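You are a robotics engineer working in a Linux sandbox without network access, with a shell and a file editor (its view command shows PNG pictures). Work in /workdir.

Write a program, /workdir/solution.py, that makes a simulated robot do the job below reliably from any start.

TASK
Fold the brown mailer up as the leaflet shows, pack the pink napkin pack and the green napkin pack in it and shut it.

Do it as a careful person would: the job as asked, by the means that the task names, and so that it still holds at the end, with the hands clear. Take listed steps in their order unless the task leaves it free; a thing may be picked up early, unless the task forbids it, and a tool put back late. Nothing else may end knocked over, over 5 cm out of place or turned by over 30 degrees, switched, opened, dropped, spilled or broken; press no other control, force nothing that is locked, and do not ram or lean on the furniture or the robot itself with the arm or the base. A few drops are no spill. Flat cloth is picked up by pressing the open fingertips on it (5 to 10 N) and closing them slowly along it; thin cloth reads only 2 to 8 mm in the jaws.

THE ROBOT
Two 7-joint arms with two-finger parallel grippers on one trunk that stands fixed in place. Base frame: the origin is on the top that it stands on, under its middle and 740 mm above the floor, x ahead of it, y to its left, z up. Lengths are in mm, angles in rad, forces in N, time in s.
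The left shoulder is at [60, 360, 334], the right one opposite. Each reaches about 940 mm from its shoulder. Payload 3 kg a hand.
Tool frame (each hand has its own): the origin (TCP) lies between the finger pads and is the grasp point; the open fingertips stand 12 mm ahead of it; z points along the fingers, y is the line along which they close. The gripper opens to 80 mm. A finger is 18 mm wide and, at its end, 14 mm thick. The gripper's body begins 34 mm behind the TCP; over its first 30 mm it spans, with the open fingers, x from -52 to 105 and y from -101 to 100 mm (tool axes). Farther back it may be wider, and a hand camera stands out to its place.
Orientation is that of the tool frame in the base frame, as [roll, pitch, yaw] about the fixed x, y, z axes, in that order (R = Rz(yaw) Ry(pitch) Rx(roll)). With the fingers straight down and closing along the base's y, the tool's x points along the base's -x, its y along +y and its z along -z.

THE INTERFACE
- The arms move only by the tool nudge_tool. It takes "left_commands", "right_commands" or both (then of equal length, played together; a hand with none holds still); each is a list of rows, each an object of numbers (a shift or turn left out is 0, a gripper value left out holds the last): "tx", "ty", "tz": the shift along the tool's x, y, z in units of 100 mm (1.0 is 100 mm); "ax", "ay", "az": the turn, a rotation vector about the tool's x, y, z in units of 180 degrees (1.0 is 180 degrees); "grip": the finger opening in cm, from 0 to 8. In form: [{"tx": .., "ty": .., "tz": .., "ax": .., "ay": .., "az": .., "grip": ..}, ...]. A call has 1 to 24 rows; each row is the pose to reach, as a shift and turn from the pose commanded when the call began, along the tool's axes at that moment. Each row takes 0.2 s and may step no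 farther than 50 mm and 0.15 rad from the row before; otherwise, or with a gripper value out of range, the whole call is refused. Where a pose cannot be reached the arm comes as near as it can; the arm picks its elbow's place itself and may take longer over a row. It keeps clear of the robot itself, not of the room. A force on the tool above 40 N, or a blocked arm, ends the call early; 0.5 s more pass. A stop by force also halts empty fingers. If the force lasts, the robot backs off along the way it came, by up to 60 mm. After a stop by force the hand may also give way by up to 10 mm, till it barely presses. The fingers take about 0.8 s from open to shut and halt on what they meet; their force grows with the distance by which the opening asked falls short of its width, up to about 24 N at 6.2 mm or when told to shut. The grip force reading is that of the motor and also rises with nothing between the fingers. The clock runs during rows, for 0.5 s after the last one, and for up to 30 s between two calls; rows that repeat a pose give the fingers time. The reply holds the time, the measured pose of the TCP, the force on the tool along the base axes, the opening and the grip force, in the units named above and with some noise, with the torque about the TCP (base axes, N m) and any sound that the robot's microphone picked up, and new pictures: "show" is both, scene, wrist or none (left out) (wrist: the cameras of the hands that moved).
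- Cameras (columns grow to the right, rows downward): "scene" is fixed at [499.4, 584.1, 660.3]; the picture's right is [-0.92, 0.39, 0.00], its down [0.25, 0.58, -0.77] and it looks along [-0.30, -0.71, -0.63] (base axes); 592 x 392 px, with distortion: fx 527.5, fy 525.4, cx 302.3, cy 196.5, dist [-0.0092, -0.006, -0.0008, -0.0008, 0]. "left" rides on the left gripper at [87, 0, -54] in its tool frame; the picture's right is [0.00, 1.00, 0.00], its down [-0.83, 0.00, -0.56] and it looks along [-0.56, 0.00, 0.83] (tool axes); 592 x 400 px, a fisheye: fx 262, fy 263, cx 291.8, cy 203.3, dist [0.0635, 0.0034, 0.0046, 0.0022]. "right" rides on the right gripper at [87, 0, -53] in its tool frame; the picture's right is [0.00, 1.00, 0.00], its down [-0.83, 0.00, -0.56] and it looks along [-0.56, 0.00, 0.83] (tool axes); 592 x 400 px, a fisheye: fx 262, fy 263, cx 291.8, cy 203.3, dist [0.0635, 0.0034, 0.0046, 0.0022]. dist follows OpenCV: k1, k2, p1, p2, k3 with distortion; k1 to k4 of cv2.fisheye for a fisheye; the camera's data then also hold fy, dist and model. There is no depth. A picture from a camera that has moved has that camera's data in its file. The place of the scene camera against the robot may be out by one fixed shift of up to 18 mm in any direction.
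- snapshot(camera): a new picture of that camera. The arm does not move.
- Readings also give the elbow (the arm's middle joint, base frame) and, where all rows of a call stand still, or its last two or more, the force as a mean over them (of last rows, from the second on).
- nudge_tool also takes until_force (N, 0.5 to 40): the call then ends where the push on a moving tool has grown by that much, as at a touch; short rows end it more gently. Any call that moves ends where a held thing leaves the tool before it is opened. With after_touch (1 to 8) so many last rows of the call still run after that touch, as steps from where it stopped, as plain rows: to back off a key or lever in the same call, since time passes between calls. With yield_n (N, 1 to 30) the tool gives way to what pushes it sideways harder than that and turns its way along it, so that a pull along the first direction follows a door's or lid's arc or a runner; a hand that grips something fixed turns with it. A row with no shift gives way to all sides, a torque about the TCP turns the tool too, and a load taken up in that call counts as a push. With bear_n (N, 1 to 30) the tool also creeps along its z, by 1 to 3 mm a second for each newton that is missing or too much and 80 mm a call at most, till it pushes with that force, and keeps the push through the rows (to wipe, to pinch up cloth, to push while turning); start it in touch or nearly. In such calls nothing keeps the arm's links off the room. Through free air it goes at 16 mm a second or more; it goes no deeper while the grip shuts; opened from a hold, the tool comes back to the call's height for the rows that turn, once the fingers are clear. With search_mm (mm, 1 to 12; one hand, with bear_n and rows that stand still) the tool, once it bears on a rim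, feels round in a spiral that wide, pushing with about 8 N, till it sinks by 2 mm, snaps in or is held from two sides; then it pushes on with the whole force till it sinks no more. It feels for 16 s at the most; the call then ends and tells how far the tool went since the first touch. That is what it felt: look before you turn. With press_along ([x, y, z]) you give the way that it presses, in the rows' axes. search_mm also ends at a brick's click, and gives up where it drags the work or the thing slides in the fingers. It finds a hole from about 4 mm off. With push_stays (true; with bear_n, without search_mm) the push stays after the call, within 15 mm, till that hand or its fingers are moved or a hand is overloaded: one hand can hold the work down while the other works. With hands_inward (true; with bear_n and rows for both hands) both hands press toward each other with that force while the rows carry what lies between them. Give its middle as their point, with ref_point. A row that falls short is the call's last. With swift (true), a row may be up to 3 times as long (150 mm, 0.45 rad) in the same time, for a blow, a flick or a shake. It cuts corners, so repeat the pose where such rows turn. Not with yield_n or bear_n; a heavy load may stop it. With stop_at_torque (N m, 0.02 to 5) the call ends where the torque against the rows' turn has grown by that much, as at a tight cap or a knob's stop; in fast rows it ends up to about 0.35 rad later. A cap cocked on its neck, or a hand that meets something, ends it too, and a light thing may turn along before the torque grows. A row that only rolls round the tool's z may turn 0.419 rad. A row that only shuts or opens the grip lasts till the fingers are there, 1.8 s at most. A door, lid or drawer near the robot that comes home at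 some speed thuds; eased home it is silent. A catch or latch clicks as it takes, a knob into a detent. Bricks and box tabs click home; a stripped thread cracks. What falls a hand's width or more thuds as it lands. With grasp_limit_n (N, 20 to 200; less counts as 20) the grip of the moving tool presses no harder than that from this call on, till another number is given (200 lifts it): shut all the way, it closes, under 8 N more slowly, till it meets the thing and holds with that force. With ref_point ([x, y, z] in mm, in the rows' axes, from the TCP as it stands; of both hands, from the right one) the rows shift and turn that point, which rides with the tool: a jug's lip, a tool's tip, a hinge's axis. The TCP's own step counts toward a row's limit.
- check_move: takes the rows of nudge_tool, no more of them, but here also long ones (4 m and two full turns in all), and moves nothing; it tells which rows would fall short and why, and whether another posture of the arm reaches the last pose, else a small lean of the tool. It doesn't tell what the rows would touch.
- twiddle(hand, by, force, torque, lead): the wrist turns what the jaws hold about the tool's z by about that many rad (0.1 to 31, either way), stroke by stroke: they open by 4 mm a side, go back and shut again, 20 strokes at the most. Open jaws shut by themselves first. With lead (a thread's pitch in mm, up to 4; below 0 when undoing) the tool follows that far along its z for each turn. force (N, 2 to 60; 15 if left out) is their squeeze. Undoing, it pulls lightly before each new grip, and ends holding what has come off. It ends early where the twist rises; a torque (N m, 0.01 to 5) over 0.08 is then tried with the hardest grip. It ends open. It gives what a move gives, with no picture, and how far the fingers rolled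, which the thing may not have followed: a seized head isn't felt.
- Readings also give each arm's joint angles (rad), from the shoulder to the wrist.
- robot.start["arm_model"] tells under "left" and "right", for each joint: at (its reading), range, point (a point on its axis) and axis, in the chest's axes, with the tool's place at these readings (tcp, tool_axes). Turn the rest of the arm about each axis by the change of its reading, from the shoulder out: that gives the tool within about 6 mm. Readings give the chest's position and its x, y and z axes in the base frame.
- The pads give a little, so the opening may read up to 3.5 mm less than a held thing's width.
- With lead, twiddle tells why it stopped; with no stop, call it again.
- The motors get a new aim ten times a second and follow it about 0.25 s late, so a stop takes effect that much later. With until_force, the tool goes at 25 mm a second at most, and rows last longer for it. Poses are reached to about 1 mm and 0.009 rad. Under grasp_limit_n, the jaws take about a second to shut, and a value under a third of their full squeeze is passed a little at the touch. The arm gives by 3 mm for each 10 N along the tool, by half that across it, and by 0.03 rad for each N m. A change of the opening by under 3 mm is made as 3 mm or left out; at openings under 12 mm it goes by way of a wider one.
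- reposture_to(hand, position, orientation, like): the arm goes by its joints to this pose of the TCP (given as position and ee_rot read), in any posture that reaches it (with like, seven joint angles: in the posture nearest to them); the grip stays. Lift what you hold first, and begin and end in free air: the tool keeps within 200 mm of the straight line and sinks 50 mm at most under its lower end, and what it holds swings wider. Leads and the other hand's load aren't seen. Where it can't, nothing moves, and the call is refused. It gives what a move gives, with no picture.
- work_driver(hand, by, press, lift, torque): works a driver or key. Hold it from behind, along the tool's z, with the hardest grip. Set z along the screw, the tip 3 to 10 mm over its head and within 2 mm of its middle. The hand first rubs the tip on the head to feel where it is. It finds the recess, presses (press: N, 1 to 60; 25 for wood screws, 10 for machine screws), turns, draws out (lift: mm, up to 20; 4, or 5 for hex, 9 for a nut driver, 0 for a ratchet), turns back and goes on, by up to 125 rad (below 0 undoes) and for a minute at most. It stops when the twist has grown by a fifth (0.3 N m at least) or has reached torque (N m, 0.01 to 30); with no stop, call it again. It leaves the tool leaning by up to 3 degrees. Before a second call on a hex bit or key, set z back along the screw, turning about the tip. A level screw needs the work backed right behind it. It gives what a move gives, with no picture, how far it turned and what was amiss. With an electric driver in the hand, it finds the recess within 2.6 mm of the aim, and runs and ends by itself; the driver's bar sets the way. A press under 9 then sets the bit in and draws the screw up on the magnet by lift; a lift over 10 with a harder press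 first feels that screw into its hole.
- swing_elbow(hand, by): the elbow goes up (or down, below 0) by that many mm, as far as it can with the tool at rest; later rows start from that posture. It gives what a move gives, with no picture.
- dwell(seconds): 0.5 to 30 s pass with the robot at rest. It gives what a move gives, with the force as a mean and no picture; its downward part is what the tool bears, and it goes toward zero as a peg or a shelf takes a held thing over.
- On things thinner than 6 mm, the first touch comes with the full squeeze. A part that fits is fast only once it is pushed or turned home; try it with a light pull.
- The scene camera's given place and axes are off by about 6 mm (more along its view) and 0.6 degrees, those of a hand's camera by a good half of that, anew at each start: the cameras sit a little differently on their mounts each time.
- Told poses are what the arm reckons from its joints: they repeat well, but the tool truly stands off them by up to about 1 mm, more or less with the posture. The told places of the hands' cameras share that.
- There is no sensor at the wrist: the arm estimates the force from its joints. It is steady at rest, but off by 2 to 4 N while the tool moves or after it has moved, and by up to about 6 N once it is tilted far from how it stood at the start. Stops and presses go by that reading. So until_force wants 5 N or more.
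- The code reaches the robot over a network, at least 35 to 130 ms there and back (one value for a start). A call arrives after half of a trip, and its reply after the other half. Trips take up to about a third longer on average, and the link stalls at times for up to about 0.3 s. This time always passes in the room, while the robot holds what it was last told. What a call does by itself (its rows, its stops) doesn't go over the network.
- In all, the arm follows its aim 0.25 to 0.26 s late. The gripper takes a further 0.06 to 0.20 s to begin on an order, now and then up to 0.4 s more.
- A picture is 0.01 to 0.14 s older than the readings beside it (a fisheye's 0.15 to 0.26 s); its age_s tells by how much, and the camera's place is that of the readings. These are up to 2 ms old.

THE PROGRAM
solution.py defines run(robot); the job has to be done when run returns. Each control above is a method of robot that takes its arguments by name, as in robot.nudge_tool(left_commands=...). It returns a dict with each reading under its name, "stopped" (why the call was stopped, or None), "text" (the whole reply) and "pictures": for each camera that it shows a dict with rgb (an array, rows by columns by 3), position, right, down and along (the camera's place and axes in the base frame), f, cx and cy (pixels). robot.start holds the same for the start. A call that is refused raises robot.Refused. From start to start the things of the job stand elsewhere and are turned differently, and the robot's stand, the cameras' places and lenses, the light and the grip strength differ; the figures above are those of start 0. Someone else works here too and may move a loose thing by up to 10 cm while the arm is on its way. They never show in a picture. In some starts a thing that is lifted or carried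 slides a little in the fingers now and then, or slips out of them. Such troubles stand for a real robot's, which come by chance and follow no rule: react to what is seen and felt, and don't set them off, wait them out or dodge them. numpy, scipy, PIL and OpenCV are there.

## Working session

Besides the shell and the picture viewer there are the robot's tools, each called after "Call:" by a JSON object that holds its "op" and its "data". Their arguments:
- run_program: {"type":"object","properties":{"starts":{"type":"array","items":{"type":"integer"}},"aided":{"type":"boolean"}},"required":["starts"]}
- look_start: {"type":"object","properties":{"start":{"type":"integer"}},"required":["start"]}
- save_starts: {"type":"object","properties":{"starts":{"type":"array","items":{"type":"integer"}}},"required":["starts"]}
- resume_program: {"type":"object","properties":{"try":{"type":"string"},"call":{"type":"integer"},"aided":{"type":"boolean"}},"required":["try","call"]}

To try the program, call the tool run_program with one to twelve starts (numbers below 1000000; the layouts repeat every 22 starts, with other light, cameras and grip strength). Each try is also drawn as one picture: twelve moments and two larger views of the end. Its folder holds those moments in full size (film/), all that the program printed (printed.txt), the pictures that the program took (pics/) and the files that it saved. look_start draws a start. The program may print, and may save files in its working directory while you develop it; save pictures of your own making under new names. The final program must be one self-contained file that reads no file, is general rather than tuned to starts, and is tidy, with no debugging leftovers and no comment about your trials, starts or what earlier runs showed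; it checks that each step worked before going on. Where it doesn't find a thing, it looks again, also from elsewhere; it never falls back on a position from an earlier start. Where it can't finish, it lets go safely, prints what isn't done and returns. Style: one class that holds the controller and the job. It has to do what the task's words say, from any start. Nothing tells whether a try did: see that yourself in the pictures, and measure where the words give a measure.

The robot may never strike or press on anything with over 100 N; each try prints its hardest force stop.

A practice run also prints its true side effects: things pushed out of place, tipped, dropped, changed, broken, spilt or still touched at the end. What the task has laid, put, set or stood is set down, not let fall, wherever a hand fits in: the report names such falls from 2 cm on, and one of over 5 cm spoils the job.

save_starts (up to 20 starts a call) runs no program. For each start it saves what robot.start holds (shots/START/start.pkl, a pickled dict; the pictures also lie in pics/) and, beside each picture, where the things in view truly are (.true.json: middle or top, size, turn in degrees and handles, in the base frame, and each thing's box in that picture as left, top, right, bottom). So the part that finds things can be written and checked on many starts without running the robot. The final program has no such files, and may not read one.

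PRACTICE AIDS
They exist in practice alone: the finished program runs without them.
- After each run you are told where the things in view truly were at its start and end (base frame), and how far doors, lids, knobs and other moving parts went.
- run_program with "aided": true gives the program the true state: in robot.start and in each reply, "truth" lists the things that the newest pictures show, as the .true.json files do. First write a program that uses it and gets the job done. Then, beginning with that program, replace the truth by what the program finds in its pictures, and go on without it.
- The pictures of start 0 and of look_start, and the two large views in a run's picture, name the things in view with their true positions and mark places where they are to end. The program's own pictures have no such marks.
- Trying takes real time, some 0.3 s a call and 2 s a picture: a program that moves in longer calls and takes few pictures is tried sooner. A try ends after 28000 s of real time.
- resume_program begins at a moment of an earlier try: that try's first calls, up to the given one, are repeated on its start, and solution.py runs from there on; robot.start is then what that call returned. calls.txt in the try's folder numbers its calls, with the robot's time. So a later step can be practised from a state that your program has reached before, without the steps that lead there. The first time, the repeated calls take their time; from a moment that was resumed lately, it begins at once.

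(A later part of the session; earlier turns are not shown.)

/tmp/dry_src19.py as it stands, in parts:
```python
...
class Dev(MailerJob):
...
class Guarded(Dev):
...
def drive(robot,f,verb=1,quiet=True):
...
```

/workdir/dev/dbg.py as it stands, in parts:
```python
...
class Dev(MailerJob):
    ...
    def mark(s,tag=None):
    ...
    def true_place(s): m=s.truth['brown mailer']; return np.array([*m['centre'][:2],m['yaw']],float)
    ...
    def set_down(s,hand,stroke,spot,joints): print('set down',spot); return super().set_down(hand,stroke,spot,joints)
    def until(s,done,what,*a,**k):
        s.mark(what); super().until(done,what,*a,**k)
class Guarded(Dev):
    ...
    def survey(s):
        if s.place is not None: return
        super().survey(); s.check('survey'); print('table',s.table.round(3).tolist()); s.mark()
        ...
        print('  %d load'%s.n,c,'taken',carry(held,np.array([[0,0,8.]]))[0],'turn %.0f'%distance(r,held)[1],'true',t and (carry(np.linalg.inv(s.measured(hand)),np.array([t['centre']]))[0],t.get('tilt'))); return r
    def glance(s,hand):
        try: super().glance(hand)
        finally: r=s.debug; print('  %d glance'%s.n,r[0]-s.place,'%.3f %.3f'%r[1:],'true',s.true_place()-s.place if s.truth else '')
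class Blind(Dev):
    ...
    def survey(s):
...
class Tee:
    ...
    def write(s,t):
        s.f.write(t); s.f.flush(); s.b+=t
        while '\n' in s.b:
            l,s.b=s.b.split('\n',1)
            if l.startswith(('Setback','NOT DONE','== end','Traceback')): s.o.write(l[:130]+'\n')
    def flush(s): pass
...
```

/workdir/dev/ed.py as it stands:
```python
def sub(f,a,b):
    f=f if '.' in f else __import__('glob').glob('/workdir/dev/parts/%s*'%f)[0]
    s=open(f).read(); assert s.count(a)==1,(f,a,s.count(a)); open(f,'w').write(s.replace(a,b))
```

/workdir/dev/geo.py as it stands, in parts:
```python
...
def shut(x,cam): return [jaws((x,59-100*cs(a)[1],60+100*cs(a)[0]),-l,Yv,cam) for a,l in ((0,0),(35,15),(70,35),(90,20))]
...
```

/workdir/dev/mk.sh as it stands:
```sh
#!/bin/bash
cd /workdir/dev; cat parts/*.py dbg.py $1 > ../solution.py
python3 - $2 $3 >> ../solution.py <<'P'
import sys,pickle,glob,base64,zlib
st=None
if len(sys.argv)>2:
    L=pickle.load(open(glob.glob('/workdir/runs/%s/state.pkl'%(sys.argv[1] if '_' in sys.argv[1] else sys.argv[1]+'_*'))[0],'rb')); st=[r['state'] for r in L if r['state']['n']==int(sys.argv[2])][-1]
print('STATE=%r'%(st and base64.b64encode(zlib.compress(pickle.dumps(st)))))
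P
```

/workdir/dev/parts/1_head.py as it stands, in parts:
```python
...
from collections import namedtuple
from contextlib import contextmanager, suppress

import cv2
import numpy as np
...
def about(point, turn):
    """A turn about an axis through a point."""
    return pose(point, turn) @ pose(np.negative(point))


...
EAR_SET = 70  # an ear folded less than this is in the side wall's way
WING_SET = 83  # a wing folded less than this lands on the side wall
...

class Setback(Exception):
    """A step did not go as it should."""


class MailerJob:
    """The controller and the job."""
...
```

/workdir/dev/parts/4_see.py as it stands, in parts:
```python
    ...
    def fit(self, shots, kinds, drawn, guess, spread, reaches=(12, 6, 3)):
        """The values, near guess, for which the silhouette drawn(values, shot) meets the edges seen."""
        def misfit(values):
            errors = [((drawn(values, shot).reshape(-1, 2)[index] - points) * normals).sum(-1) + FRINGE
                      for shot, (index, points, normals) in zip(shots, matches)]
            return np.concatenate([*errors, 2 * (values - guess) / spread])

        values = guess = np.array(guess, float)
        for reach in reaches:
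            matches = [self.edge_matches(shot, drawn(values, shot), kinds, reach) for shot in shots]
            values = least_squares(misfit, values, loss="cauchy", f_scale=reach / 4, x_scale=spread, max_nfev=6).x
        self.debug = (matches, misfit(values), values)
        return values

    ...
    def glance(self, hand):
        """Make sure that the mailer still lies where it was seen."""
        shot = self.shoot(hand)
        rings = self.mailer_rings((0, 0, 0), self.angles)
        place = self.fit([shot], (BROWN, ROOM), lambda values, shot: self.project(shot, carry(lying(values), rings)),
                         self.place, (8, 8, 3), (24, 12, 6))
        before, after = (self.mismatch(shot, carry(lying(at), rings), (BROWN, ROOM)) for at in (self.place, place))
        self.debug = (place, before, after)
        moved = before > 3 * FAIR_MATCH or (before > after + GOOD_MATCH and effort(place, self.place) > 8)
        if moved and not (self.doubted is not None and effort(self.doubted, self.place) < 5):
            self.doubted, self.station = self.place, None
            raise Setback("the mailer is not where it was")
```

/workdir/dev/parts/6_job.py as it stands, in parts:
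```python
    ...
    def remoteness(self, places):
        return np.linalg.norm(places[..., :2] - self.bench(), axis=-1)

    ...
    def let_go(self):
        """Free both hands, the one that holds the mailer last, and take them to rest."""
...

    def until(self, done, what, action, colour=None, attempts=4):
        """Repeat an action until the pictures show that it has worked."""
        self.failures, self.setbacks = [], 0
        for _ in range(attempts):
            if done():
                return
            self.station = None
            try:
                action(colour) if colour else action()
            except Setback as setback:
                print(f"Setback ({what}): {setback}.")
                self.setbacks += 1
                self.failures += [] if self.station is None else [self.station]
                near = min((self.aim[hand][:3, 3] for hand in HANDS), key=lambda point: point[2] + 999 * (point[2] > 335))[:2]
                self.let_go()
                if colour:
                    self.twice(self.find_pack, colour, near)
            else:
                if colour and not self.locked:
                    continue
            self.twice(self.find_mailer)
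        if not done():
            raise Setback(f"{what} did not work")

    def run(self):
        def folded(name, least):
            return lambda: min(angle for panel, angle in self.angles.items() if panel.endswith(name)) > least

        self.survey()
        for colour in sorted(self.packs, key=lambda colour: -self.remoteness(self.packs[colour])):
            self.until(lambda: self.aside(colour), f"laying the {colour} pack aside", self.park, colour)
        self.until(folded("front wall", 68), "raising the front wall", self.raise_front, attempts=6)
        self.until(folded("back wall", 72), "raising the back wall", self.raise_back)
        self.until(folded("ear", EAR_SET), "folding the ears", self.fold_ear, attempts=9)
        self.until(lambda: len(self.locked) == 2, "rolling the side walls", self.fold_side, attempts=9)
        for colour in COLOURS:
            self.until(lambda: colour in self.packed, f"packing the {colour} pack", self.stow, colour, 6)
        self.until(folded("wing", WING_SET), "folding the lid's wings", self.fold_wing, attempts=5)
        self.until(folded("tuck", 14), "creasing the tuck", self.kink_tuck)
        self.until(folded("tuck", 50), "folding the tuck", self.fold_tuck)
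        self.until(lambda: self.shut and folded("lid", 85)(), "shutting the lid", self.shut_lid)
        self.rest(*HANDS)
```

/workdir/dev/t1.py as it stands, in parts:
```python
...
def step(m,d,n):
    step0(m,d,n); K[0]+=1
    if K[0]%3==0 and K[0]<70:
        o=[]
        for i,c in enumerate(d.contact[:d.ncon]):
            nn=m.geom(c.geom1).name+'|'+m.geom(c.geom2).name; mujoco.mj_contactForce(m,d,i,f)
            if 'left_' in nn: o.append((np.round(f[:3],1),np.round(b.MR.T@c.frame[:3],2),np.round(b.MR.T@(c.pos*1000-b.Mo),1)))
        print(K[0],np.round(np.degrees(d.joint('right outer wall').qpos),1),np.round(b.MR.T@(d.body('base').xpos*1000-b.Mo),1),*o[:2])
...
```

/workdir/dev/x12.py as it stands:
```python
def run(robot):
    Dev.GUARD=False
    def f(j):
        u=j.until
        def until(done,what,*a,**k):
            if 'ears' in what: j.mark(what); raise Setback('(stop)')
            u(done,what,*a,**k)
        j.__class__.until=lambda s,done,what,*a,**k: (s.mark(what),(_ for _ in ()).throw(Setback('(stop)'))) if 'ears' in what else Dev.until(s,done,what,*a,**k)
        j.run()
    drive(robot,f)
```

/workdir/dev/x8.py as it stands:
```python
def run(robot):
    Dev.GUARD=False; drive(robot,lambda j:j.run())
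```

```bash
cd /workdir/dev; python3 - <<'P'
from ed import sub
sub('4','''        self.debug = (matches, misfit(values), values)
''','')
sub('4','''        self.debug = (place, before, after)
''','')
s=open('parts/6_job.py').read()
i=s.index('    def run(self):')
s=s[:i]+'''    def clear_bench(self):
        """Lay the packs out of the mailer's way, as far as that can be done."""
        for colour in sorted(self.packs, key=lambda colour: -self.remoteness(self.packs[colour])):
            with suppress(Setback):
                self.until(Step(f"laying the {colour} pack aside", partial(self.aside, colour), self.park, 4, colour))

    def folded(self, name, least):
        return min(angle for panel, angle in self.angles.items() if panel.endswith(name)) > least

    def steps(self):
        """The job, in the leaflet's order."""
        return [
            Step("raising the front wall", lambda: self.folded("front wall", 68), self.raise_front, 6),
            Step("raising the back wall", lambda: self.folded("back wall", 72), self.raise_back, 5),
            Step("folding the ears", lambda: self.folded("ear", EAR_SET), self.fold_ear, 10),
            Step("rolling the side walls", lambda: len(self.locked) == 2, self.fold_side, 10),
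            Step("packing the pink pack", lambda: "pink" in self.packed, self.stow, 6, "pink"),
            Step("packing the green pack", lambda: "green" in self.packed, self.stow, 6, "green"),
            Step("folding the lid's wings", lambda: self.folded("wing", WING_SET), self.fold_wing, 6),
            Step("creasing the tuck", lambda: self.folded("tuck", 14), self.kink_tuck, 4),
            Step("folding the tuck", lambda: self.folded("tuck", 50), self.fold_tuck, 4),
            Step("shutting the lid", lambda: self.shut and self.folded("lid", 85), self.shut_lid, 4)]

    def run(self):
        steps = self.steps()
        try:
            self.survey()
            self.clear_bench()
            while steps:
                self.until(steps[0])
                steps.pop(0)
            print("Done: the mailer is folded, packed and shut.")
        except Setback as setback:
            print(f"Giving up: {setback}. Not done: {', '.join(step.name for step in steps)}.")
        finally:
            with suppress(Setback):
                self.let_go()
'''
open('parts/6_job.py','w').write(s)
sub('6','''    def until(self, done, what, action, colour=None, attempts=4):
        """Repeat an action until the pictures show that it has worked."""
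        self.failures''','''    def until(self, step):
        """Repeat a step's action until the pictures show that it has worked."""
        what, done, action, attempts, colour = step
        self.failures''')
sub('1','''

class Setback''','''
# A step of the job: the test that it is done, its action, how often that is tried, and the pack it is about.
Step = namedtuple("Step", "name done action attempts colour", defaults=(None,))


class Setback''')
sub('1','''from contextlib import contextmanager, suppress
''','''from contextlib import contextmanager, suppress
from functools import partial
''')
open('tail.py','w').write('''

def run(robot):
    MailerJob(robot).run()
''')
s=open('dbg.py').read()
s=s.replace('''    def until(s,done,what,*a,**k):
        s.mark(what); super().until(done,what,*a,**k)''','''    def until(s,step):
        s.mark(step.name); super().until(step)''')
s=s.replace('''    def glance(s,hand):
        try: super().glance(hand)
        finally: r=s.debug; print('  %d glance'%s.n,r[0]-s.place,'%.3f %.3f'%r[1:],'true',s.true_place()-s.place if s.truth else '')''','''    def fit(s,*a,**k): r=super().fit(*a,**k); s.debug=[r]; return r
    def mismatch(s,*a): r=super().mismatch(*a); s.debug=getattr(s,'debug',[None])[:1]+getattr(s,'debug',[None])[1:][-1:]+[r]; return r
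    def glance(s,hand):
        try: super().glance(hand)
        finally: r=s.debug; print('  %d glance'%s.n,r[0][:3]-s.place,np.round(r[1:],3).tolist(),'true',s.true_place()-s.place if s.truth else '')''')
s=s.replace("('Setback','NOT DONE',","('Setback','NOT DONE','Giving','Done',")
open('dbg.py','w').write(s)
P
cat dry.py dryjob.py x12.py; cat dryall.sh drysum.sh; grep -n "until" *.py | grep -v "^dbg\|until_force" | head
```

```text
"""kinematics-only run: python3 dry.py START [verb]"""
import sys,time,numpy as np,mujoco,pickle
from mock import *
from mock import Mock as M0
class Mock(M0):
    def advance(s,A,B,T=.2,until=None,f0=None):
        for h in B:
            F=fk(h,s.q[h])[8]; s.d.joint(h).qpos=[*F[:3,3]/1000,*quat(F[:3,:3])]; s.aim(h,F[:3,3],F[:3,:3])
            for k in (1,-1): s.d.joint(f'{h}_f{k}').qpos=s.grip[h]/2000
        s.d.time+=T; mujoco.mj_kinematics(s.m,s.d)
    def idle(s,T): s.d.time+=T
    def clear(s):
        s.d.ncon=0; super().clear()
        s.log={k:v for k,v in s.log.items() if not(k.split('|')[-1] in PAN and (s.mute or v>0))}
    mute=False
    def force(s,h): return np.zeros(3)
    def put(s,place,angles):
        d=s.d; d.joint('base').qpos=[place[0]/1000,place[1]/1000,.0015,*quat(Rot.from_euler('z',place[2],degrees=True).as_matrix())]
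        for n,a in angles.items():
            if n!='base': d.qpos[s.adr[s.names.index(n.replace('tuck','tuck flap').replace('wing','lid wing'))]]=np.radians(a)
    def dump(s,*a): pass
if __name__=='__main__':
    t=time.time(); st=int(sys.argv[1]); r=Mock(st,warn=6); ns={}
    import glob
    src=''.join(open(f).read() for f in sorted(glob.glob('/workdir/dev/parts/*.py')))+open('/workdir/dev/dbg.py').read()+open('/workdir/dev/dryjob.py').read()
    open('/tmp/dry_src%d.py'%st,'w').write(src)
    exec(compile(src,'/tmp/dry_src%d.py'%st,'exec'),ns); ns['dry'](r,sys.argv[2:]); print('real %.0f'%(time.time()-t))

class Dry(Blind):
    def rep(s,*a): pass
    def opening(s,h):
        g=s.robot.grip[h]; return 51 if s.carried and s.loadedh==h and g==48 else 3 if g==0 else g
    def pick(s,hand,*a): s.loadedh=hand; return super().pick(hand,*a)
    def call(s,control,**a):
        if s.place is not None: s.robot.put(s.place,s.angles)
        if len(s.table)==4:
            t=s.table[:,2]; m=s.robot.m; m.geom_size[m.geom('table').id]=[(t[0]+t[1])/2000,(t[2]+t[3])/2000,.015]; s.robot.d.mocap_pos[m.body('table').mocapid[0]]=[(t[0]-t[1])/2000,(t[2]-t[3])/2000,-.015]
        s.robot.mute=sys._getframe(3).f_code.co_name in('haul','fold','shut_lid')
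        r=super().call(control,**a); s.clicks+=2; return r
    def match_mailer(s,shots): return 0,s.place+np.random.randn(3)*(1,1,.4),dict(s.angles)
    def match_pack(s,shots,colour):
        if colour in s.packed: return np.array([*carry(lying(s.place),np.array([[*s.packed[colour],0]]))[0,:2],0])
        p=s.packs[colour].copy()
        if np.array_equal(p,s.place): p[:2]=carry(lying(s.place),np.array([[-30 if s.packed else 30,5,0.]]))[0,:2]
        return p
    def survey(s):
        super().survey(); 
        for c in COLOURS:
            s.packs[c][2]+=s.yaw
    def mark(s,tag=None):
        if tag: print('== %s: call %d t%.0f cpu%.0f'%(tag,s.n,s.reading['time_s'],time.process_time()))
        if tag and tag!='end': pickle.dump((dict(s.robot.q),dict(s.robot.cmd),dict(s.robot.grip),{k:v for k,v in s.__dict__.items() if k not in('robot','reading','log','until')}),open('/tmp/dry%d_%s.pkl'%(s.robot.lay,''.join(w[0] for w in tag.split())),'wb'))
    def move(s,hand,leg,*a,**k): return MailerJob.move(s,hand,leg,*a,**k)
def load(robot,tag):
    j=Dry(robot); robot.q,robot.cmd,robot.grip,d=pickle.load(open('/tmp/dry%d_%s.pkl'%(robot.lay,tag),'rb')); j.__dict__.update(d)
    robot.advance(None,robot.cmd); [robot.links(h) for h in HANDS]; j.reading.update(robot.reply(None)); return j
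def dry(robot,args):
    np.random.seed(0); opt=dict(a.split('=') for a in args)
    j=load(robot,opt['from']) if 'from' in opt else Dry(robot); j.yaw=float(opt.get('yaw',0))
    if 'to' in opt:
        u=j.until
        def until(done,what,*a,**k):
            if opt['to'] in what: j.mark(what); raise Setback('(stop)')
            u(done,what,*a,**k)
        j.until=until
    try: j.run()
    except Setback as e: print('NOT DONE',e)
    j.mark('end')
def run(robot):
    Dev.GUARD=False
    def f(j):
        u=j.until
        def until(done,what,*a,**k):
            if 'ears' in what: j.mark(what); raise Setback('(stop)')
            u(done,what,*a,**k)
        j.__class__.until=lambda s,done,what,*a,**k: (s.mark(what),(_ for _ in ()).throw(Setback('(stop)'))) if 'ears' in what else Dev.until(s,done,what,*a,**k)
        j.run()
    drive(robot,f)
#!/bin/bash
# dryall.sh "layouts" [opts]
L=$1; shift
for l in $L; do echo $l; done | xargs -P 2 -I{} sh -c "OMP_NUM_THREADS=1 OPENBLAS_NUM_THREADS=1 timeout 1500 python3 -u /workdir/dev/dry.py {} $* > /tmp/d{}.txt 2>&1"
#!/bin/bash
for l in $1; do echo "#$l hauls $(grep -c ^haul /tmp/d$l.txt) drags $(grep -c ^drag /tmp/d$l.txt) picks $(grep -c ^pick /tmp/d$l.txt) gaps $(grep ^prepared /tmp/d$l.txt | awk '{printf "%s ",$NF}') $(grep '== end' /tmp/d$l.txt | cut -c8-)"; grep -h "Setback\|NOT DONE\|Error\|!!" /tmp/d$l.txt | cut -c1-130 | awk '!s[$0]++' | head -${2:-4}; done
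dry.py:6:    def advance(s,A,B,T=.2,until=None,f0=None):
dryjob.py:25:        if tag and tag!='end': pickle.dump((dict(s.robot.q),dict(s.robot.cmd),dict(s.robot.grip),{k:v for k,v in s.__dict__.items() if k not in('robot','reading','log','until')}),open('/tmp/dry%d_%s.pkl'%(s.robot.lay,''.join(w[0] for w in tag.split())),'wb'))
dryjob.py:34:        u=j.until
dryjob.py:35:        def until(done,what,*a,**k):
dryjob.py:38:        j.until=until
e1.py:110:sub('6','''    def until(self''','''    def twice(self, look, *arguments):
e1.py:119:    def until(self''')
mock.py:172:    def advance(s,A,B,T=.2,until=None,f0=None):
mock.py:179:                if np.linalg.norm(F)>40 or (until and np.linalg.norm(F-f0[h])>until): return 'stopped (%s hand): force %.0f N'%(h,np.linalg.norm(F))
x12.py:4:        u=j.until
```

```bash
cd /workdir/dev; python3 - <<'P'
s=open('dryjob.py').read()
s=s.replace('''        def until(done,what,*a,**k):
            if opt['to'] in what: j.mark(what); raise Setback('(stop)')
            u(done,what,*a,**k)''','''        def until(step):
            if opt['to'] in step.name: j.mark(step.name); raise SystemExit
            u(step)''')
open('dryjob.py','w').write(s)
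open('x12.py','w').write('''def run(robot):
    Dev.GUARD=False
    def until(s,step):
        if 'ears' in step.name: s.mark(step.name); raise Setback('(stop)')
        Dev.until(s,step)
    Guarded.until=until
    drive(robot,lambda j:j.run())
''')
P
(OMP_NUM_THREADS=1 timeout 400 python3 -u dry.py 0 > /tmp/d0.txt 2>&1 &) ; OMP_NUM_THREADS=1 timeout 400 python3 -u dry.py 12 to=ears > /tmp/d12.txt 2>&1; sleep 20; ./drysum.sh "0 12"; tail -5 /tmp/d0.txt; cut -c1-150 /tmp/d12.txt | tail -30
```

```text
#0 hauls 5 drags 1 picks 4 gaps 15 25 24 14 24 23 18 17 22 22 33 32  
#12 hauls 1 drags 2 picks 1 gaps 28 19  
pick right pink [ 220. -660.  210.] [-1.1 -0.1 -0.   2.9  0.   0.3 -1.7] lean 0
== packing the green pack: call 406 t911 cpu61
prepared right side None [286.6  -0.  -52.8] hold [] way [0] cpu0 gap 32
pick right green [ 340. -580.  270.] [-0.7 -0.   0.   2.8  0.   0.3 -2.3] lean 0
== folding the lid's wings: call 426 t952 cpu62
== laying the green pack aside: call 19 t39 cpu1
== laying the pink pack aside: call 19 t39 cpu1
pick left pink [ 118. -133.  108.] [ 0.8  0.4  0.4  2.4 -1.5 -0.  -2.1] lean 25
set down [220. 660. 300.]
== raising the front wall: call 39 t73 cpu5
drag [151. 169.  92.] [260. -40.  92.]
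  alone drag right [39.6 18.9 15.3] [0.22, 0.91, 1.1, 2.21, -1.25, 0.51, 0.12] gap 31 {'shunned': ['left'], 'least': 8.0}
drag [193.5  91.4  92.4] [260.  -40.   92.4]
  alone drag right [40.  18.2 15.3] [1.03, 0.28, 0.35, 2.48, 0.79, 0.17, 1.7] gap 32 {'shunned': ['left'], 'least': 8.0}
prepared left side right [235.5  14.7  92. ] hold [0] way [0] cpu11 gap 28
== raising the back wall: call 91 t182 cpu17
haul left [236.4  14.6  92. ] [225.7 -52.7   2. ] [ 215. -120.  -88.]
prepared right side right [ 215.4 -119.9  -87.5] hold [0] way [0] cpu24 gap 19
== folding the ears: call 145 t308 cpu42
```

```bash
cd /workdir/dev; sleep 30; ./drysum.sh "0"; tail -3 /tmp/d0.txt; ./mk.sh x8.py; nohup ./dryall.sh "19 20 8 16 3 12 14 10 9 21" > /dev/null 2>&1 &
```

```text
#0 hauls 6 drags 1 picks 4 gaps 15 25 24 14 24 23 18 17 22 22 33 32 20 20 18   call 550 t1254 cpu79
Done: the mailer is folded, packed and shut.
== end: call 550 t1254 cpu79
real 79
```

Call:
{"op": "run_program", "data": {"starts": [25,30,34,38,41,42,63,64,36,32,31,43], "aided": true}}

```text
start 25: the program ran to its end; ended at 2010 s after 887 calls; force stops 0; side effects: none; picture: runs/066_start25/film.png
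truly, at the start (base frame, mm): brown mailer middle [165.0, 172.0, 2.0], turned 96.0 degrees; pink napkin pack middle [28.0, -138.0, 8.0], turned -63.0 degrees; brown mailer inside top [161.0, 172.0, 3.0], turned 96.0 degrees; green napkin pack middle [198.0, 529.0, 8.0], turned 50.0 degrees
truly, at the end (base frame, mm): brown mailer middle [199.0, 59.0, 2.0], turned -8.0 degrees; pink napkin pack middle [229.0, 58.0, 11.0], turned 81.0 degrees; brown mailer inside top [200.0, 63.0, 3.0], turned -8.0 degrees; green napkin pack middle [167.0, 65.0, 11.0], turned 83.0 degrees
truly, parts that move: brown mailer right inner wall turns from 90 (shut) to 0 (open) degrees: 0 at the start, 0 to 109.3 on the way, 91.3 at the end; brown mailer right wall top turns from 90 (shut) to 0 (open) degrees: 0 at the start, -0.6 to 89.3 on the way, 88 at the end; brown mailer right front ear turns from 90 (shut) to 0 (open) degrees: -0 at the start, -2.5 to 150.3 on the way, 89.5 at the end; brown mailer right outer wall turns from 90 (shut) to 0 (open) degrees: -0 at the start, -1 to 90.5 on the way, 89.5 at the end; brown mailer front wall turns from 90 (shut) to 0 (open) degrees: 0 at the start, 0 to 135.7 on the way, 90.1 at the end; brown mailer left front ear turns from 90 (shut) to 0 (open) degrees: -0 at the start, -2.5 to 149.5 on the way, 89.5 at the end; brown mailer left outer wall turns from 90 (shut) to 0 (open) degrees: -0 at the start, -0 to 90.4 on the way, 89.5 at the end; brown mailer left wall top turns from 90 (shut) to 0 (open) degrees: 0 at the start, 0 to 88.1 on the way, 86.4 at the end
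Setback (shutting the lid): no arm reaches the place.
Setback (shutting the lid): no arm reaches the place.
Setback (shutting the lid): no arm reaches the place.
Setback (shutting the lid): no arm reaches the place.
Giving up: shutting the lid did not work. Not done: shutting the lid.
== end: call 887 t2010 cpu567

start 30: the program ran to its end; ended at 2238 s after 1002 calls; force stops 0; side effects: none; picture: runs/066_start30/film.png
truly, at the start (base frame, mm): brown mailer middle [116.0, 182.0, 2.0], turned 69.0 degrees; pink napkin pack middle [199.0, -88.0, 8.0], turned 57.0 degrees; brown mailer inside top [112.0, 183.0, 3.0], turned 69.0 degrees; green napkin pack middle [59.0, 566.0, 8.0], turned -71.0 degrees
truly, at the end (base frame, mm): brown mailer middle [185.0, -17.0, 2.0], turned 85.0 degrees; pink napkin pack middle [187.0, 15.0, 11.0], turned -5.0 degrees; brown mailer inside top [181.0, -16.0, 3.0], turned 85.0 degrees; green napkin pack middle [181.0, -51.0, 11.0], turned -4.0 degrees
truly, parts that move: brown mailer right inner wall turns from 90 (shut) to 0 (open) degrees: 0 at the start, 0 to 109.5 on the way, 91 at the end; brown mailer right wall top turns from 90 (shut) to 0 (open) degrees: 0 at the start, -0.6 to 90.7 on the way, 88.3 at the end; brown mailer right front ear turns from 90 (shut) to 0 (open) degrees: -0 at the start, -2.2 to 151.6 on the way, 89.5 at the end; brown mailer right outer wall turns from 90 (shut) to 0 (open) degrees: -0 at the start, -2.9 to 90.5 on the way, 89.5 at the end; brown mailer front wall turns from 90 (shut) to 0 (open) degrees: 0 at the start, 0 to 135.4 on the way, 89.1 at the end; brown mailer left front ear turns from 90 (shut) to 0 (open) degrees: -0 at the start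, -2.2 to 149.6 on the way, 89.5 at the end; brown mailer left outer wall turns from 90 (shut) to 0 (open) degrees: -0 at the start, -0 to 90.4 on the way, 89.5 at the end; brown mailer left wall top turns from 90 (shut) to 0 (open) degrees: 0 at the start, 0 to 88.3 on the way, 86.2 at the end
Setback (packing the pink pack): the left hand was stopped in row 5 (left hand): the force on the tool changed by as much as was a
Done: the mailer is folded, packed and shut.
== end: call 1002 t2238 cpu498

start 34: the program ran to its end; ended at 2126 s after 943 calls; force stops 1, the hardest at 40 N; side effects: none; picture: runs/066_start34/film.png
truly, at the start (base frame, mm): brown mailer middle [151.0, 169.0, 2.0], turned 92.0 degrees; pink napkin pack middle [118.0, -133.0, 8.0], turned 108.0 degrees; brown mailer inside top [147.0, 168.0, 3.0], turned 92.0 degrees; green napkin pack middle [-2.0, 585.0, 8.0], turned 142.0 degrees; brown mailer left front ear middle [242.0, 51.0, 2.0], turned to -0.0 degrees (shut 90.0, open 0.0); brown mailer front wall middle [239.0, 172.0, 2.0], turned to 0.0 degrees (shut 90.0, open 0.0); brown mailer left wall top middle [156.0, 8.0, 2.0], turned to 0.0 degrees (shut 90.0, open 0.0); brown mailer left outer wall middle [155.0, 41.0, 2.0], turned to -0.0 degrees (shut 90.0, open 0.0); brown mailer left inner wall middle [158.0, -24.0, 2.0], turned to 0.0 degrees (shut 90.0, open 0.0); brown mailer right front ear middle [234.0, 293.0, 2.0], turned to -0.0 degrees (shut 90.0, open 0.0)
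truly, at the end (base frame, mm): brown mailer middle [219.0, -39.0, 2.0], turned -161.0 degrees; pink napkin pack middle [192.0, -52.0, 11.0], turned -70.0 degrees; brown mailer inside top [220.0, -43.0, 3.0], turned -161.0 degrees; green napkin pack middle [253.0, -30.0, 11.0], turned -70.0 degrees
truly, parts that move: brown mailer left front ear turns from 90 (shut) to 0 (open) degrees: -0 at the start, -0.8 to 147.3 on the way, 89.5 at the end; brown mailer front wall turns from 90 (shut) to 0 (open) degrees: 0 at the start, 0 to 134.6 on the way, 89.2 at the end; brown mailer left wall top turns from 90 (shut) to 0 (open) degrees: 0 at the start, 0 to 89.1 on the way, 87.1 at the end; brown mailer left outer wall turns from 90 (shut) to 0 (open) degrees: -0 at the start, -0 to 90.5 on the way, 89.5 at the end; brown mailer left inner wall turns from 90 (shut) to 0 (open) degrees: 0 at the start, -0.1 to 110.4 on the way, 92.2 at the end; brown mailer right front ear turns from 90 (shut) to 0 (open) degrees: -0 at the start, -0.8 to 150.9 on the way, 89.5 at the end; brown mailer right inner wall turns from 90 (shut) to 0 (open) degrees: 0 at the start, 0 to 105.5 on the way, 90 at the end; brown mailer right wall top turns from 90 (shut) to 0 (open) degrees: 0 at the start, -0.6 to 98.1 on the way, 89.3 at the end
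Setback (laying the pink pack aside): the pink pack is not in the hand.
Setback (folding the ears): the right arm finds no free way.
Done: the mailer is folded, packed and shut.
== end: call 943 t2126 cpu475

start 38: the program ran to its end; ended at 2006 s after 911 calls; force stops 0; side effects: none; picture: runs/066_start38/film.png
truly, at the start (base frame, mm): brown mailer middle [119.0, 187.0, 2.0], turned 67.0 degrees; pink napkin pack middle [136.0, -99.0, 8.0], turned 26.0 degrees; brown mailer inside top [115.0, 188.0, 3.0], turned 67.0 degrees; green napkin pack middle [164.0, 530.0, 8.0], turned 17.0 degrees; brown mailer right front ear middle [246.0, 265.0, 2.0], turned to -0.0 degrees (shut 90.0, open 0.0); brown mailer front wall middle [200.0, 153.0, 2.0], turned to 0.0 degrees (shut 90.0, open 0.0)
truly, at the end (base frame, mm): brown mailer middle [173.0, -22.0, 2.0], turned 92.0 degrees; pink napkin pack middle [170.0, 14.0, 11.0], turned -178.0 degrees; brown mailer inside top [169.0, -22.0, 3.0], turned 92.0 degrees; green napkin pack middle [172.0, -53.0, 11.0], turned -177.0 degrees
truly, parts that move: brown mailer right front ear turns from 90 (shut) to 0 (open) degrees: -0 at the start, -3.8 to 146.9 on the way, 89.5 at the end; brown mailer front wall turns from 90 (shut) to 0 (open) degrees: 0 at the start, 0 to 136.4 on the way, 90.9 at the end; brown mailer right inner wall turns from 90 (shut) to 0 (open) degrees: 0 at the start, 0 to 110.5 on the way, 92.9 at the end; brown mailer right wall top turns from 90 (shut) to 0 (open) degrees: 0 at the start, 0 to 88.3 on the way, 86.4 at the end; brown mailer right outer wall turns from 90 (shut) to 0 (open) degrees: -0 at the start, -0.1 to 90.4 on the way, 89.5 at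 the end; brown mailer left front ear turns from 90 (shut) to 0 (open) degrees: -0 at the start, -3.8 to 149.9 on the way, 89.5 at the end; brown mailer left outer wall turns from 90 (shut) to 0 (open) degrees: -0 at the start, -1.6 to 90.4 on the way, 89.5 at the end; brown mailer left wall top turns from 90 (shut) to 0 (open) degrees: 0 at the start, -0.4 to 95.2 on the way, 92.3 at the end
Setback (shutting the lid): no arm reaches the place.
Setback (shutting the lid): no arm reaches the place.
Setback (shutting the lid): no arm reaches the place.
Giving up: shutting the lid did not work. Not done: shutting the lid.
== end: call 911 t2006 cpu332

start 41: the program ran to its end; ended at 529 s after 227 calls; force stops 0; side effects: none; picture: runs/066_start41/film.png
truly, at the start (base frame, mm): brown mailer middle [14.0, 196.0, 2.0], turned -96.0 degrees; pink napkin pack middle [77.0, 591.0, 8.0], turned 104.0 degrees; brown mailer inside top [18.0, 196.0, 3.0], turned -96.0 degrees; green napkin pack middle [101.0, -89.0, 8.0], turned 155.0 degrees; mailer leaflet middle [460.0, 88.0, 133.0], turned -92.0 degrees
truly, at the end (base frame, mm): brown mailer middle [387.0, -377.0, 2.0], turned -98.0 degrees; brown mailer inside top [391.0, -377.0, 3.0], turned -98.0 degrees; green napkin pack middle [399.0, 441.0, 8.0], turned -59.0 degrees; wooden rail middle [100.0, -825.0, 8.0], turned 0.0 degrees; wooden rail middle [100.0, -880.0, 8.0], turned 0.0 degrees; wooden rail middle [100.0, -935.0, 8.0], turned 0.0 degrees; brown mailer right inner wall middle [361.0, -568.0, 1.0], turned to 0.1 degrees (shut 90.0, open 0.0); brown mailer right front ear middle [284.0, -485.0, 2.0], turned to 0.0 degrees (shut 90.0, open 0.0); brown mailer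 right wall top middle [365.0, -536.0, 1.0], turned to 0.1 degrees (shut 90.0, open 0.0)
truly, parts that move: brown mailer left lid wing turns from 90 (shut) to 0 (open) degrees: 0 at the start, 0 to 0.3 on the way, 0.2 at the end; brown mailer left back ear turns from 90 (shut) to 0 (open) degrees: 0 at the start, 0 to 0.1 on the way, 0.1 at the end; brown mailer tuck flap turns from 90 (shut) to 0 (open) degrees: -0 at the start, -0 to 0.2 on the way, 0.2 at the end; brown mailer lid turns from 90 (shut) to 0 (open) degrees: -0 at the start, -0 to -0 on the way, 0 at the end; brown mailer right lid wing turns from 90 (shut) to 0 (open) degrees: 0 at the start, 0 to 0.2 on the way, 0.2 at the end; brown mailer back wall turns from 90 (shut) to 0 (open) degrees: -0 at the start, -0 to -0 on the way, -0 at the end; brown mailer right back ear turns from 90 (shut) to 0 (open) degrees: 0 at the start, 0 to 0.2 on the way, 0.2 at the end; brown mailer right inner wall turns from 90 (shut) to 0 (open) degrees: 0 at the start, 0 to 0.1 on the way, 0.1 at the end
Setback (raising the front wall): the mailer does not look as it should.
Setback (raising the front wall): there is no place where the arms can do the next step.
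Setback (raising the front wall): there is no place where the arms can do the next step.
Setback (raising the front wall): there is no place where the arms can do the next step.
Setback (raising the front wall): there is no place where the arms can do the next step.
Setback (raising the front wall): there is no place where the arms can do the next step.
Giving up: raising the front wall did not work. Not done: raising the front wall, raising the back wall, folding the ears, rolling
== end: call 227 t529 cpu147

start 42: the program ran to its end; ended at 2481 s after 1154 calls; force stops 8, the hardest at 51 N; side effects: none; picture: runs/066_start42/film.png
truly, at the start (base frame, mm): brown mailer middle [57.0, -189.0, 2.0], turned -93.0 degrees; pink napkin pack middle [8.0, 134.0, 8.0], turned -28.0 degrees; brown mailer inside top [61.0, -189.0, 3.0], turned -93.0 degrees; green napkin pack middle [181.0, -534.0, 8.0], turned 34.0 degrees; mailer leaflet middle [475.0, -311.0, 133.0], turned -100.0 degrees; brown mailer tuck flap middle [315.0, -204.0, 2.0], turned to -0.0 degrees (shut 90.0, open 0.0); brown mailer left lid wing middle [240.0, -91.0, 2.0], turned to 0.0 degrees (shut 90.0, open 0.0); brown mailer lid middle [232.0, -199.0, 2.0], turned to -0.0 degrees (shut 90.0, open 0.0)
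truly, at the end (base frame, mm): brown mailer middle [313.0, 318.0, 2.0], turned 16.0 degrees; pink napkin pack middle [341.0, 329.0, 11.0], turned 105.0 degrees; brown mailer inside top [312.0, 322.0, 3.0], turned 16.0 degrees; green napkin pack middle [285.0, 313.0, 11.0], turned 107.0 degrees
truly, parts that move: brown mailer tuck flap turns from 90 (shut) to 0 (open) degrees: -0 at the start, -2.5 to 109.1 on the way, 62.6 at the end; brown mailer left lid wing turns from 90 (shut) to 0 (open) degrees: 0 at the start, 0 to 154 on the way, 84 at the end; brown mailer lid turns from 90 (shut) to 0 (open) degrees: -0 at the start, -8.5 to 13 on the way, 1.5 at the end; brown mailer left back ear turns from 90 (shut) to 0 (open) degrees: 0 at the start, -27.3 to 148.1 on the way, 89.5 at the end; brown mailer back wall turns from 90 (shut) to 0 (open) degrees: -0 at the start, -3.6 to 147.8 on the way, 90.3 at the end; brown mailer right lid wing turns from 90 (shut) to 0 (open) degrees: 0 at the start, 0 to 152 on the way, 87.9 at the end; brown mailer right back ear turns from 90 (shut) to 0 (open) degrees: 0 at the start, -27.3 to 148.9 on the way, 89.5 at the end; brown mailer left inner wall turns from 90 (shut) to 0 (open) degrees: 0 at the start, -0.7 to 109.2 on the way, 89.2 at the end
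Setback (raising the front wall): the mailer is not where it was.
Setback (rolling the side walls): the left hand was stopped in row 3 (left hand): the force on the tool passed its limit at 51 N (
Setback (rolling the side walls): the left hand was stopped in row 6 (left hand): the force on the tool passed its limit at 40 N (
Setback (shutting the lid): the right hand fell short of its aim.
Setback (shutting the lid): no arm reaches the place.
Setback (shutting the lid): no arm reaches the place.
Setback (shutting the lid): no arm reaches the place.
Giving up: shutting the lid did not work. Not done: shutting the lid.
== end: call 1151 t2481 cpu276

start 63: the program ran to its end; ended at 1148 s after 524 calls; force stops 5, the hardest at 55 N; side effects: none; picture: runs/066_start63/film.png
truly, at the start (base frame, mm): brown mailer middle [14.0, 196.0, 2.0], turned -96.0 degrees; pink napkin pack middle [77.0, 591.0, 8.0], turned 104.0 degrees; brown mailer inside top [18.0, 196.0, 3.0], turned -96.0 degrees; green napkin pack middle [101.0, -89.0, 8.0], turned 155.0 degrees; mailer leaflet middle [460.0, 88.0, 133.0], turned -92.0 degrees; brown mailer tuck flap middle [271.0, 168.0, 2.0], turned to -0.0 degrees (shut 90.0, open 0.0); brown mailer right lid wing middle [178.0, 69.0, 2.0], turned to 0.0 degrees (shut 90.0, open 0.0); brown mailer lid middle [188.0, 177.0, 2.0], turned to -0.0 degrees (shut 90.0, open 0.0); brown mailer left lid wing middle [201.0, 285.0, 2.0], turned to 0.0 degrees (shut 90.0, open 0.0)
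truly, at the end (base frame, mm): brown mailer middle [498.0, -341.0, 2.0], turned -175.0 degrees; pink napkin pack middle [77.0, 591.0, 8.0], turned 104.0 degrees; brown mailer inside top [498.0, -345.0, 3.0], turned -175.0 degrees; green napkin pack middle [417.0, 421.0, 8.0], turned -30.0 degrees; wooden rail middle [100.0, -825.0, 8.0], turned 0.0 degrees; wooden rail middle [100.0, -880.0, 8.0], turned 0.0 degrees; wooden rail middle [100.0, -935.0, 8.0], turned 0.0 degrees
truly, parts that move: brown mailer tuck flap turns from 90 (shut) to 0 (open) degrees: -0 at the start, -0 to 0.1 on the way, 0.1 at the end; brown mailer right lid wing turns from 90 (shut) to 0 (open) degrees: 0 at the start, 0 to 0.1 on the way, 0.1 at the end; brown mailer lid turns from 90 (shut) to 0 (open) degrees: -0 at the start, -0.1 to -0 on the way, -0 at the end; brown mailer left lid wing turns from 90 (shut) to 0 (open) degrees: 0 at the start, 0 to 1.3 on the way, 1.1 at the end; brown mailer left back ear turns from 90 (shut) to 0 (open) degrees: 0 at the start, 0 to 1.4 on the way, 1 at the end; brown mailer back wall turns from 90 (shut) to 0 (open) degrees: -0 at the start, -0.1 to 0.1 on the way, 0 at the end; brown mailer right back ear turns from 90 (shut) to 0 (open) degrees: 0 at the start, 0 to 0.2 on the way, 0.2 at the end; brown mailer right inner wall turns from 90 (shut) to 0 (open) degrees: 0 at the start, 0 to 0.3 on the way, 0.1 at the end
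Setback (laying the green pack aside): the green pack is not in the hand.
Setback (raising the front wall): the mailer does not look as it should.
Setback (raising the back wall): the right hand was stopped in row 5 (right hand): the force on the tool passed its limit at 40 N 
Setback (raising the back wall): the right hand was stopped in row 5 (right hand): the force on the tool passed its limit at 55 N 
Setback (raising the back wall): the right hand was stopped in row 6 (right hand): the force on the tool passed its limit at 49 N 
Setback (raising the back wall): the right hand was stopped in row 5 (right hand): the force on the tool passed its limit at 40 N 
Setback (raising the back wall): the right hand was stopped in row 6 (right hand): the force on the tool passed its limit at 45 N 
Giving up: raising the back wall did not work. Not done: raising the back wall, folding the ears, rolling the side walls, packing 
== end: call 518 t1148 cpu223

start 64: the program ran to its end; ended at 1923 s after 922 calls; force stops 3, the hardest at 40 N; side effects: none; picture: runs/066_start64/film.png
truly, at the start (base frame, mm): brown mailer middle [57.0, -189.0, 2.0], turned -93.0 degrees; pink napkin pack middle [8.0, 134.0, 8.0], turned -28.0 degrees; brown mailer inside top [61.0, -189.0, 3.0], turned -93.0 degrees; green napkin pack middle [181.0, -534.0, 8.0], turned 34.0 degrees; mailer leaflet middle [475.0, -311.0, 133.0], turned -100.0 degrees; brown mailer tuck flap middle [315.0, -204.0, 2.0], turned to -0.0 degrees (shut 90.0, open 0.0)
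truly, at the end (base frame, mm): brown mailer middle [411.0, 358.0, 2.0], turned -91.0 degrees; pink napkin pack middle [415.0, 329.0, 11.0], turned -1.0 degrees; brown mailer inside top [415.0, 358.0, 3.0], turned -91.0 degrees; green napkin pack middle [416.0, 387.0, 11.0], turned 0.0 degrees
truly, parts that move: brown mailer tuck flap turns from 90 (shut) to 0 (open) degrees: -0 at the start, -0.5 to 43.6 on the way, 22.5 at the end; brown mailer left lid wing turns from 90 (shut) to 0 (open) degrees: 0 at the start, 0 to 157.5 on the way, 92.6 at the end; brown mailer lid turns from 90 (shut) to 0 (open) degrees: -0 at the start, -8.6 to 14.5 on the way, 1.3 at the end; brown mailer left back ear turns from 90 (shut) to 0 (open) degrees: 0 at the start, -25.2 to 144.4 on the way, 89.5 at the end; brown mailer back wall turns from 90 (shut) to 0 (open) degrees: -0 at the start, -4.1 to 147.1 on the way, 90.1 at the end; brown mailer right lid wing turns from 90 (shut) to 0 (open) degrees: 0 at the start, 0 to 153.9 on the way, 88.9 at the end; brown mailer right back ear turns from 90 (shut) to 0 (open) degrees: 0 at the start, -25.2 to 147.7 on the way, 89.5 at the end; brown mailer left inner wall turns from 90 (shut) to 0 (open) degrees: 0 at the start, -0.1 to 104.2 on the way, 89.1 at the end
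Setback (folding the tuck): no arm reaches the place.
Setback (folding the tuck): no arm reaches the place.
Setback (folding the tuck): no arm reaches the place.
Setback (folding the tuck): no arm reaches the place.
Giving up: folding the tuck did not work. Not done: folding the tuck, shutting the lid.
== end: call 922 t1923 cpu236

start 36: the program ran to its end; ended at 1860 s after 894 calls; force stops 0; side effects: none; picture: runs/066_start36/film.png
truly, at the start (base frame, mm): brown mailer middle [145.0, -165.0, 2.0], turned 109.0 degrees; pink napkin pack middle [186.0, -568.0, 8.0], turned 120.0 degrees; brown mailer inside top [141.0, -166.0, 3.0], turned 109.0 degrees; green napkin pack middle [168.0, 175.0, 8.0], turned -144.0 degrees
truly, at the end (base frame, mm): brown mailer middle [273.0, -30.0, 2.0], turned -124.0 degrees; pink napkin pack middle [258.0, -58.0, 11.0], turned -34.0 degrees; brown mailer inside top [276.0, -32.0, 3.0], turned -124.0 degrees; green napkin pack middle [294.0, -3.0, 11.0], turned 148.0 degrees
truly, parts that move: brown mailer right front ear turns from 90 (shut) to 0 (open) degrees: -0 at the start, -6.3 to 150.7 on the way, 89.5 at the end; brown mailer front wall turns from 90 (shut) to 0 (open) degrees: 0 at the start, 0 to 137.8 on the way, 89.1 at the end; brown mailer left front ear turns from 90 (shut) to 0 (open) degrees: -0 at the start, -6.3 to 151.5 on the way, 89.5 at the end; brown mailer left outer wall turns from 90 (shut) to 0 (open) degrees: -0 at the start, -0 to 90.4 on the way, 89.5 at the end; brown mailer left inner wall turns from 90 (shut) to 0 (open) degrees: 0 at the start, 0 to 110.8 on the way, 91.3 at the end; brown mailer left wall top turns from 90 (shut) to 0 (open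) degrees: 0 at the start, 0 to 89.6 on the way, 88 at the end; brown mailer left back ear turns from 90 (shut) to 0 (open) degrees: 0 at the start, -37.8 to 143.8 on the way, 89.5 at the end; brown mailer right outer wall turns from 90 (shut) to 0 (open) degrees: -0 at the start, -2.4 to 90.5 on the way, 89.5 at the end
Setback (rolling the side walls): the right hand fell short of its aim.
Setback (rolling the side walls): the right hand fell short of its aim.
Setback (packing the pink pack): the pink pack is not in the hand.
Done: the mailer is folded, packed and shut.
== end: call 891 t1860 cpu166

start 32: the program ran to its end; ended at 1986 s after 923 calls; force stops 1, the hardest at 40 N; side effects: none; picture: runs/066_start32/film.png
truly, at the start (base frame, mm): brown mailer middle [187.0, -137.0, 2.0], turned 89.0 degrees; pink napkin pack middle [271.0, -468.0, 8.0], turned -173.0 degrees; brown mailer inside top [183.0, -137.0, 3.0], turned 89.0 degrees; green napkin pack middle [116.0, 183.0, 8.0], turned 38.0 degrees; brown mailer left front ear middle [273.0, -259.0, 2.0], turned to -0.0 degrees (shut 90.0, open 0.0); brown mailer left inner wall middle [185.0, -330.0, 2.0], turned to 0.0 degrees (shut 90.0, open 0.0); brown mailer left wall top middle [185.0, -298.0, 2.0], turned to 0.0 degrees (shut 90.0, open 0.0); brown mailer right front ear middle [276.0, -17.0, 2.0], turned to -0.0 degrees (shut 90.0, open 0.0); brown mailer left outer wall middle [186.0, -265.0, 2.0], turned to -0.0 degrees (shut 90.0, open 0.0); brown mailer front wall middle [276.0, -138.0, 2.0], turned to 0.0 degrees (shut 90.0, open 0.0); brown mailer left back ear middle [99.0, -257.0, 2.0], turned to 0.0 degrees (shut 90.0, open 0.0); brown mailer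 right outer wall middle [189.0, -9.0, 2.0], turned to -0.0 degrees (shut 90.0, open 0.0); brown mailer right wall top middle [189.0, 24.0, 2.0], turned to 0.0 degrees (shut 90.0, open 0.0); brown mailer right inner wall middle [190.0, 56.0, 2.0], turned to 0.0 degrees (shut 90.0, open 0.0)
truly, at the end (base frame, mm): brown mailer middle [267.0, -28.0, 2.0], turned -132.0 degrees; pink napkin pack middle [249.0, -52.0, 11.0], turned 138.0 degrees; brown mailer inside top [270.0, -30.0, 3.0], turned -132.0 degrees; green napkin pack middle [290.0, -6.0, 11.0], turned 139.0 degrees
truly, parts that move: brown mailer left front ear turns from 90 (shut) to 0 (open) degrees: -0 at the start, -4 to 146 on the way, 89.5 at the end; brown mailer left inner wall turns from 90 (shut) to 0 (open) degrees: 0 at the start, 0 to 109.2 on the way, 91 at the end; brown mailer left wall top turns from 90 (shut) to 0 (open) degrees: 0 at the start, -0.6 to 98.1 on the way, 88.3 at the end; brown mailer right front ear turns from 90 (shut) to 0 (open) degrees: -0 at the start, -4 to 148.6 on the way, 89.5 at the end; brown mailer left outer wall turns from 90 (shut) to 0 (open) degrees: -0 at the start, -1.6 to 90.5 on the way, 89.5 at the end; brown mailer front wall turns from 90 (shut) to 0 (open) degrees: 0 at the start, 0 to 136.6 on the way, 89.2 at the end; brown mailer left back ear turns from 90 (shut) to 0 (open) degrees: 0 at the start, -29.6 to 138.1 on the way, 89.5 at the end; brown mailer right outer wall turns from 90 (shut) to 0 (open) degrees: -0 at the start, -0 to 90.4 on the way, 89.5 at the end
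Setback (rolling the side walls): the left arm was stopped: stopped (right hand): the force on the tool passed its limit at 40 N (
Done: the mailer is folded, packed and shut.
== end: call 923 t1986 cpu165

start 31: the program ran to its end; ended at 1766 s after 850 calls; force stops 0; side effects: none; picture: runs/066_start31/film.png
truly, at the start (base frame, mm): brown mailer middle [161.0, 62.0, 2.0], turned 91.0 degrees; pink napkin pack middle [200.0, -284.0, 8.0], turned 25.0 degrees; brown mailer inside top [157.0, 62.0, 3.0], turned 91.0 degrees; green napkin pack middle [260.0, 357.0, 8.0], turned -39.0 degrees; brown mailer left front ear middle [249.0, -58.0, 2.0], turned to -0.0 degrees (shut 90.0, open 0.0); brown mailer front wall middle [249.0, 63.0, 2.0], turned to 0.0 degrees (shut 90.0, open 0.0); brown mailer right front ear middle [246.0, 185.0, 2.0], turned to -0.0 degrees (shut 90.0, open 0.0); brown mailer left inner wall middle [163.0, -131.0, 2.0], turned to 0.0 degrees (shut 90.0, open 0.0); brown mailer left wall top middle [163.0, -98.0, 2.0], turned to 0.0 degrees (shut 90.0, open 0.0)
truly, at the end (base frame, mm): brown mailer middle [268.0, -26.0, 2.0], turned -129.0 degrees; pink napkin pack middle [250.0, -52.0, 11.0], turned 141.0 degrees; brown mailer inside top [272.0, -28.0, 3.0], turned -129.0 degrees; green napkin pack middle [290.0, -2.0, 11.0], turned 142.0 degrees
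truly, parts that move: brown mailer left front ear turns from 90 (shut) to 0 (open) degrees: -0 at the start, -2.1 to 147.7 on the way, 89.5 at the end; brown mailer front wall turns from 90 (shut) to 0 (open) degrees: 0 at the start, 0 to 135.4 on the way, 89.2 at the end; brown mailer right front ear turns from 90 (shut) to 0 (open) degrees: -0 at the start, -2.1 to 150.4 on the way, 89.5 at the end; brown mailer left inner wall turns from 90 (shut) to 0 (open) degrees: 0 at the start, -0.1 to 107.2 on the way, 90.1 at the end; brown mailer left wall top turns from 90 (shut) to 0 (open) degrees: 0 at the start, 0 to 97.6 on the way, 89.2 at the end; brown mailer right inner wall turns from 90 (shut) to 0 (open) degrees: 0 at the start, 0 to 109.6 on the way, 91.6 at the end; brown mailer right wall top turns from 90 (shut) to 0 (open) degrees: 0 at the start, -0.6 to 89.5 on the way, 87.7 at the end; brown mailer right outer wall turns from 90 (shut) to 0 (open) degrees: -0 at the start, -0.9 to 90.4 on the way, 89.5 at the end
Done: the mailer is folded, packed and shut.
== end: call 849 t1766 cpu147

start 43: the program ran to its end; ended at 1943 s after 917 calls; force stops 5, the hardest at 40 N; side effects: none; picture: runs/066_start43/film.png
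truly, at the start (base frame, mm): brown mailer middle [153.0, -26.0, 2.0], turned 100.0 degrees; pink napkin pack middle [224.0, -338.0, 8.0], turned 144.0 degrees; brown mailer inside top [149.0, -27.0, 3.0], turned 100.0 degrees; green napkin pack middle [251.0, 305.0, 8.0], turned -35.0 degrees; brown mailer right front ear middle [219.0, 108.0, 2.0], turned to -0.0 degrees (shut 90.0, open 0.0); brown mailer front wall middle [240.0, -11.0, 2.0], turned to 0.0 degrees (shut 90.0, open 0.0)
truly, at the end (base frame, mm): brown mailer middle [262.0, -20.0, 2.0], turned -122.0 degrees; pink napkin pack middle [249.0, -49.0, 11.0], turned 147.0 degrees; brown mailer inside top [265.0, -23.0, 3.0], turned -122.0 degrees; green napkin pack middle [284.0, 7.0, 11.0], turned 149.0 degrees
truly, parts that move: brown mailer right front ear turns from 90 (shut) to 0 (open) degrees: -0 at the start, -2.5 to 146.5 on the way, 89.5 at the end; brown mailer front wall turns from 90 (shut) to 0 (open) degrees: 0 at the start, 0 to 135.6 on the way, 89.2 at the end; brown mailer right wall top turns from 90 (shut) to 0 (open) degrees: 0 at the start, 0 to 88.1 on the way, 86.1 at the end; brown mailer right outer wall turns from 90 (shut) to 0 (open) degrees: -0 at the start, -0 to 90.4 on the way, 89.5 at the end; brown mailer right inner wall turns from 90 (shut) to 0 (open) degrees: 0 at the start, -0.1 to 112.6 on the way, 93.2 at the end; brown mailer left front ear turns from 90 (shut) to 0 (open) degrees: -0 at the start, -2.5 to 150.1 on the way, 89.5 at the end; brown mailer left outer wall turns from 90 (shut) to 0 (open) degrees: -0 at the start, -1.3 to 90.5 on the way, 89.5 at the end; brown mailer left wall top turns from 90 (shut) to 0 (open) degrees: 0 at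 the start, -0.7 to 95.2 on the way, 93.4 at the end
Setback (rolling the side walls): the right hand was stopped in row 3 (left hand): the force on the tool passed its limit at 40 N 
Setback (rolling the side walls): the right hand was stopped in row 4 (left hand): the force on the tool passed its limit at 40 N 
Done: the mailer is folded, packed and shut.
== end: call 917 t1942 cpu215
```

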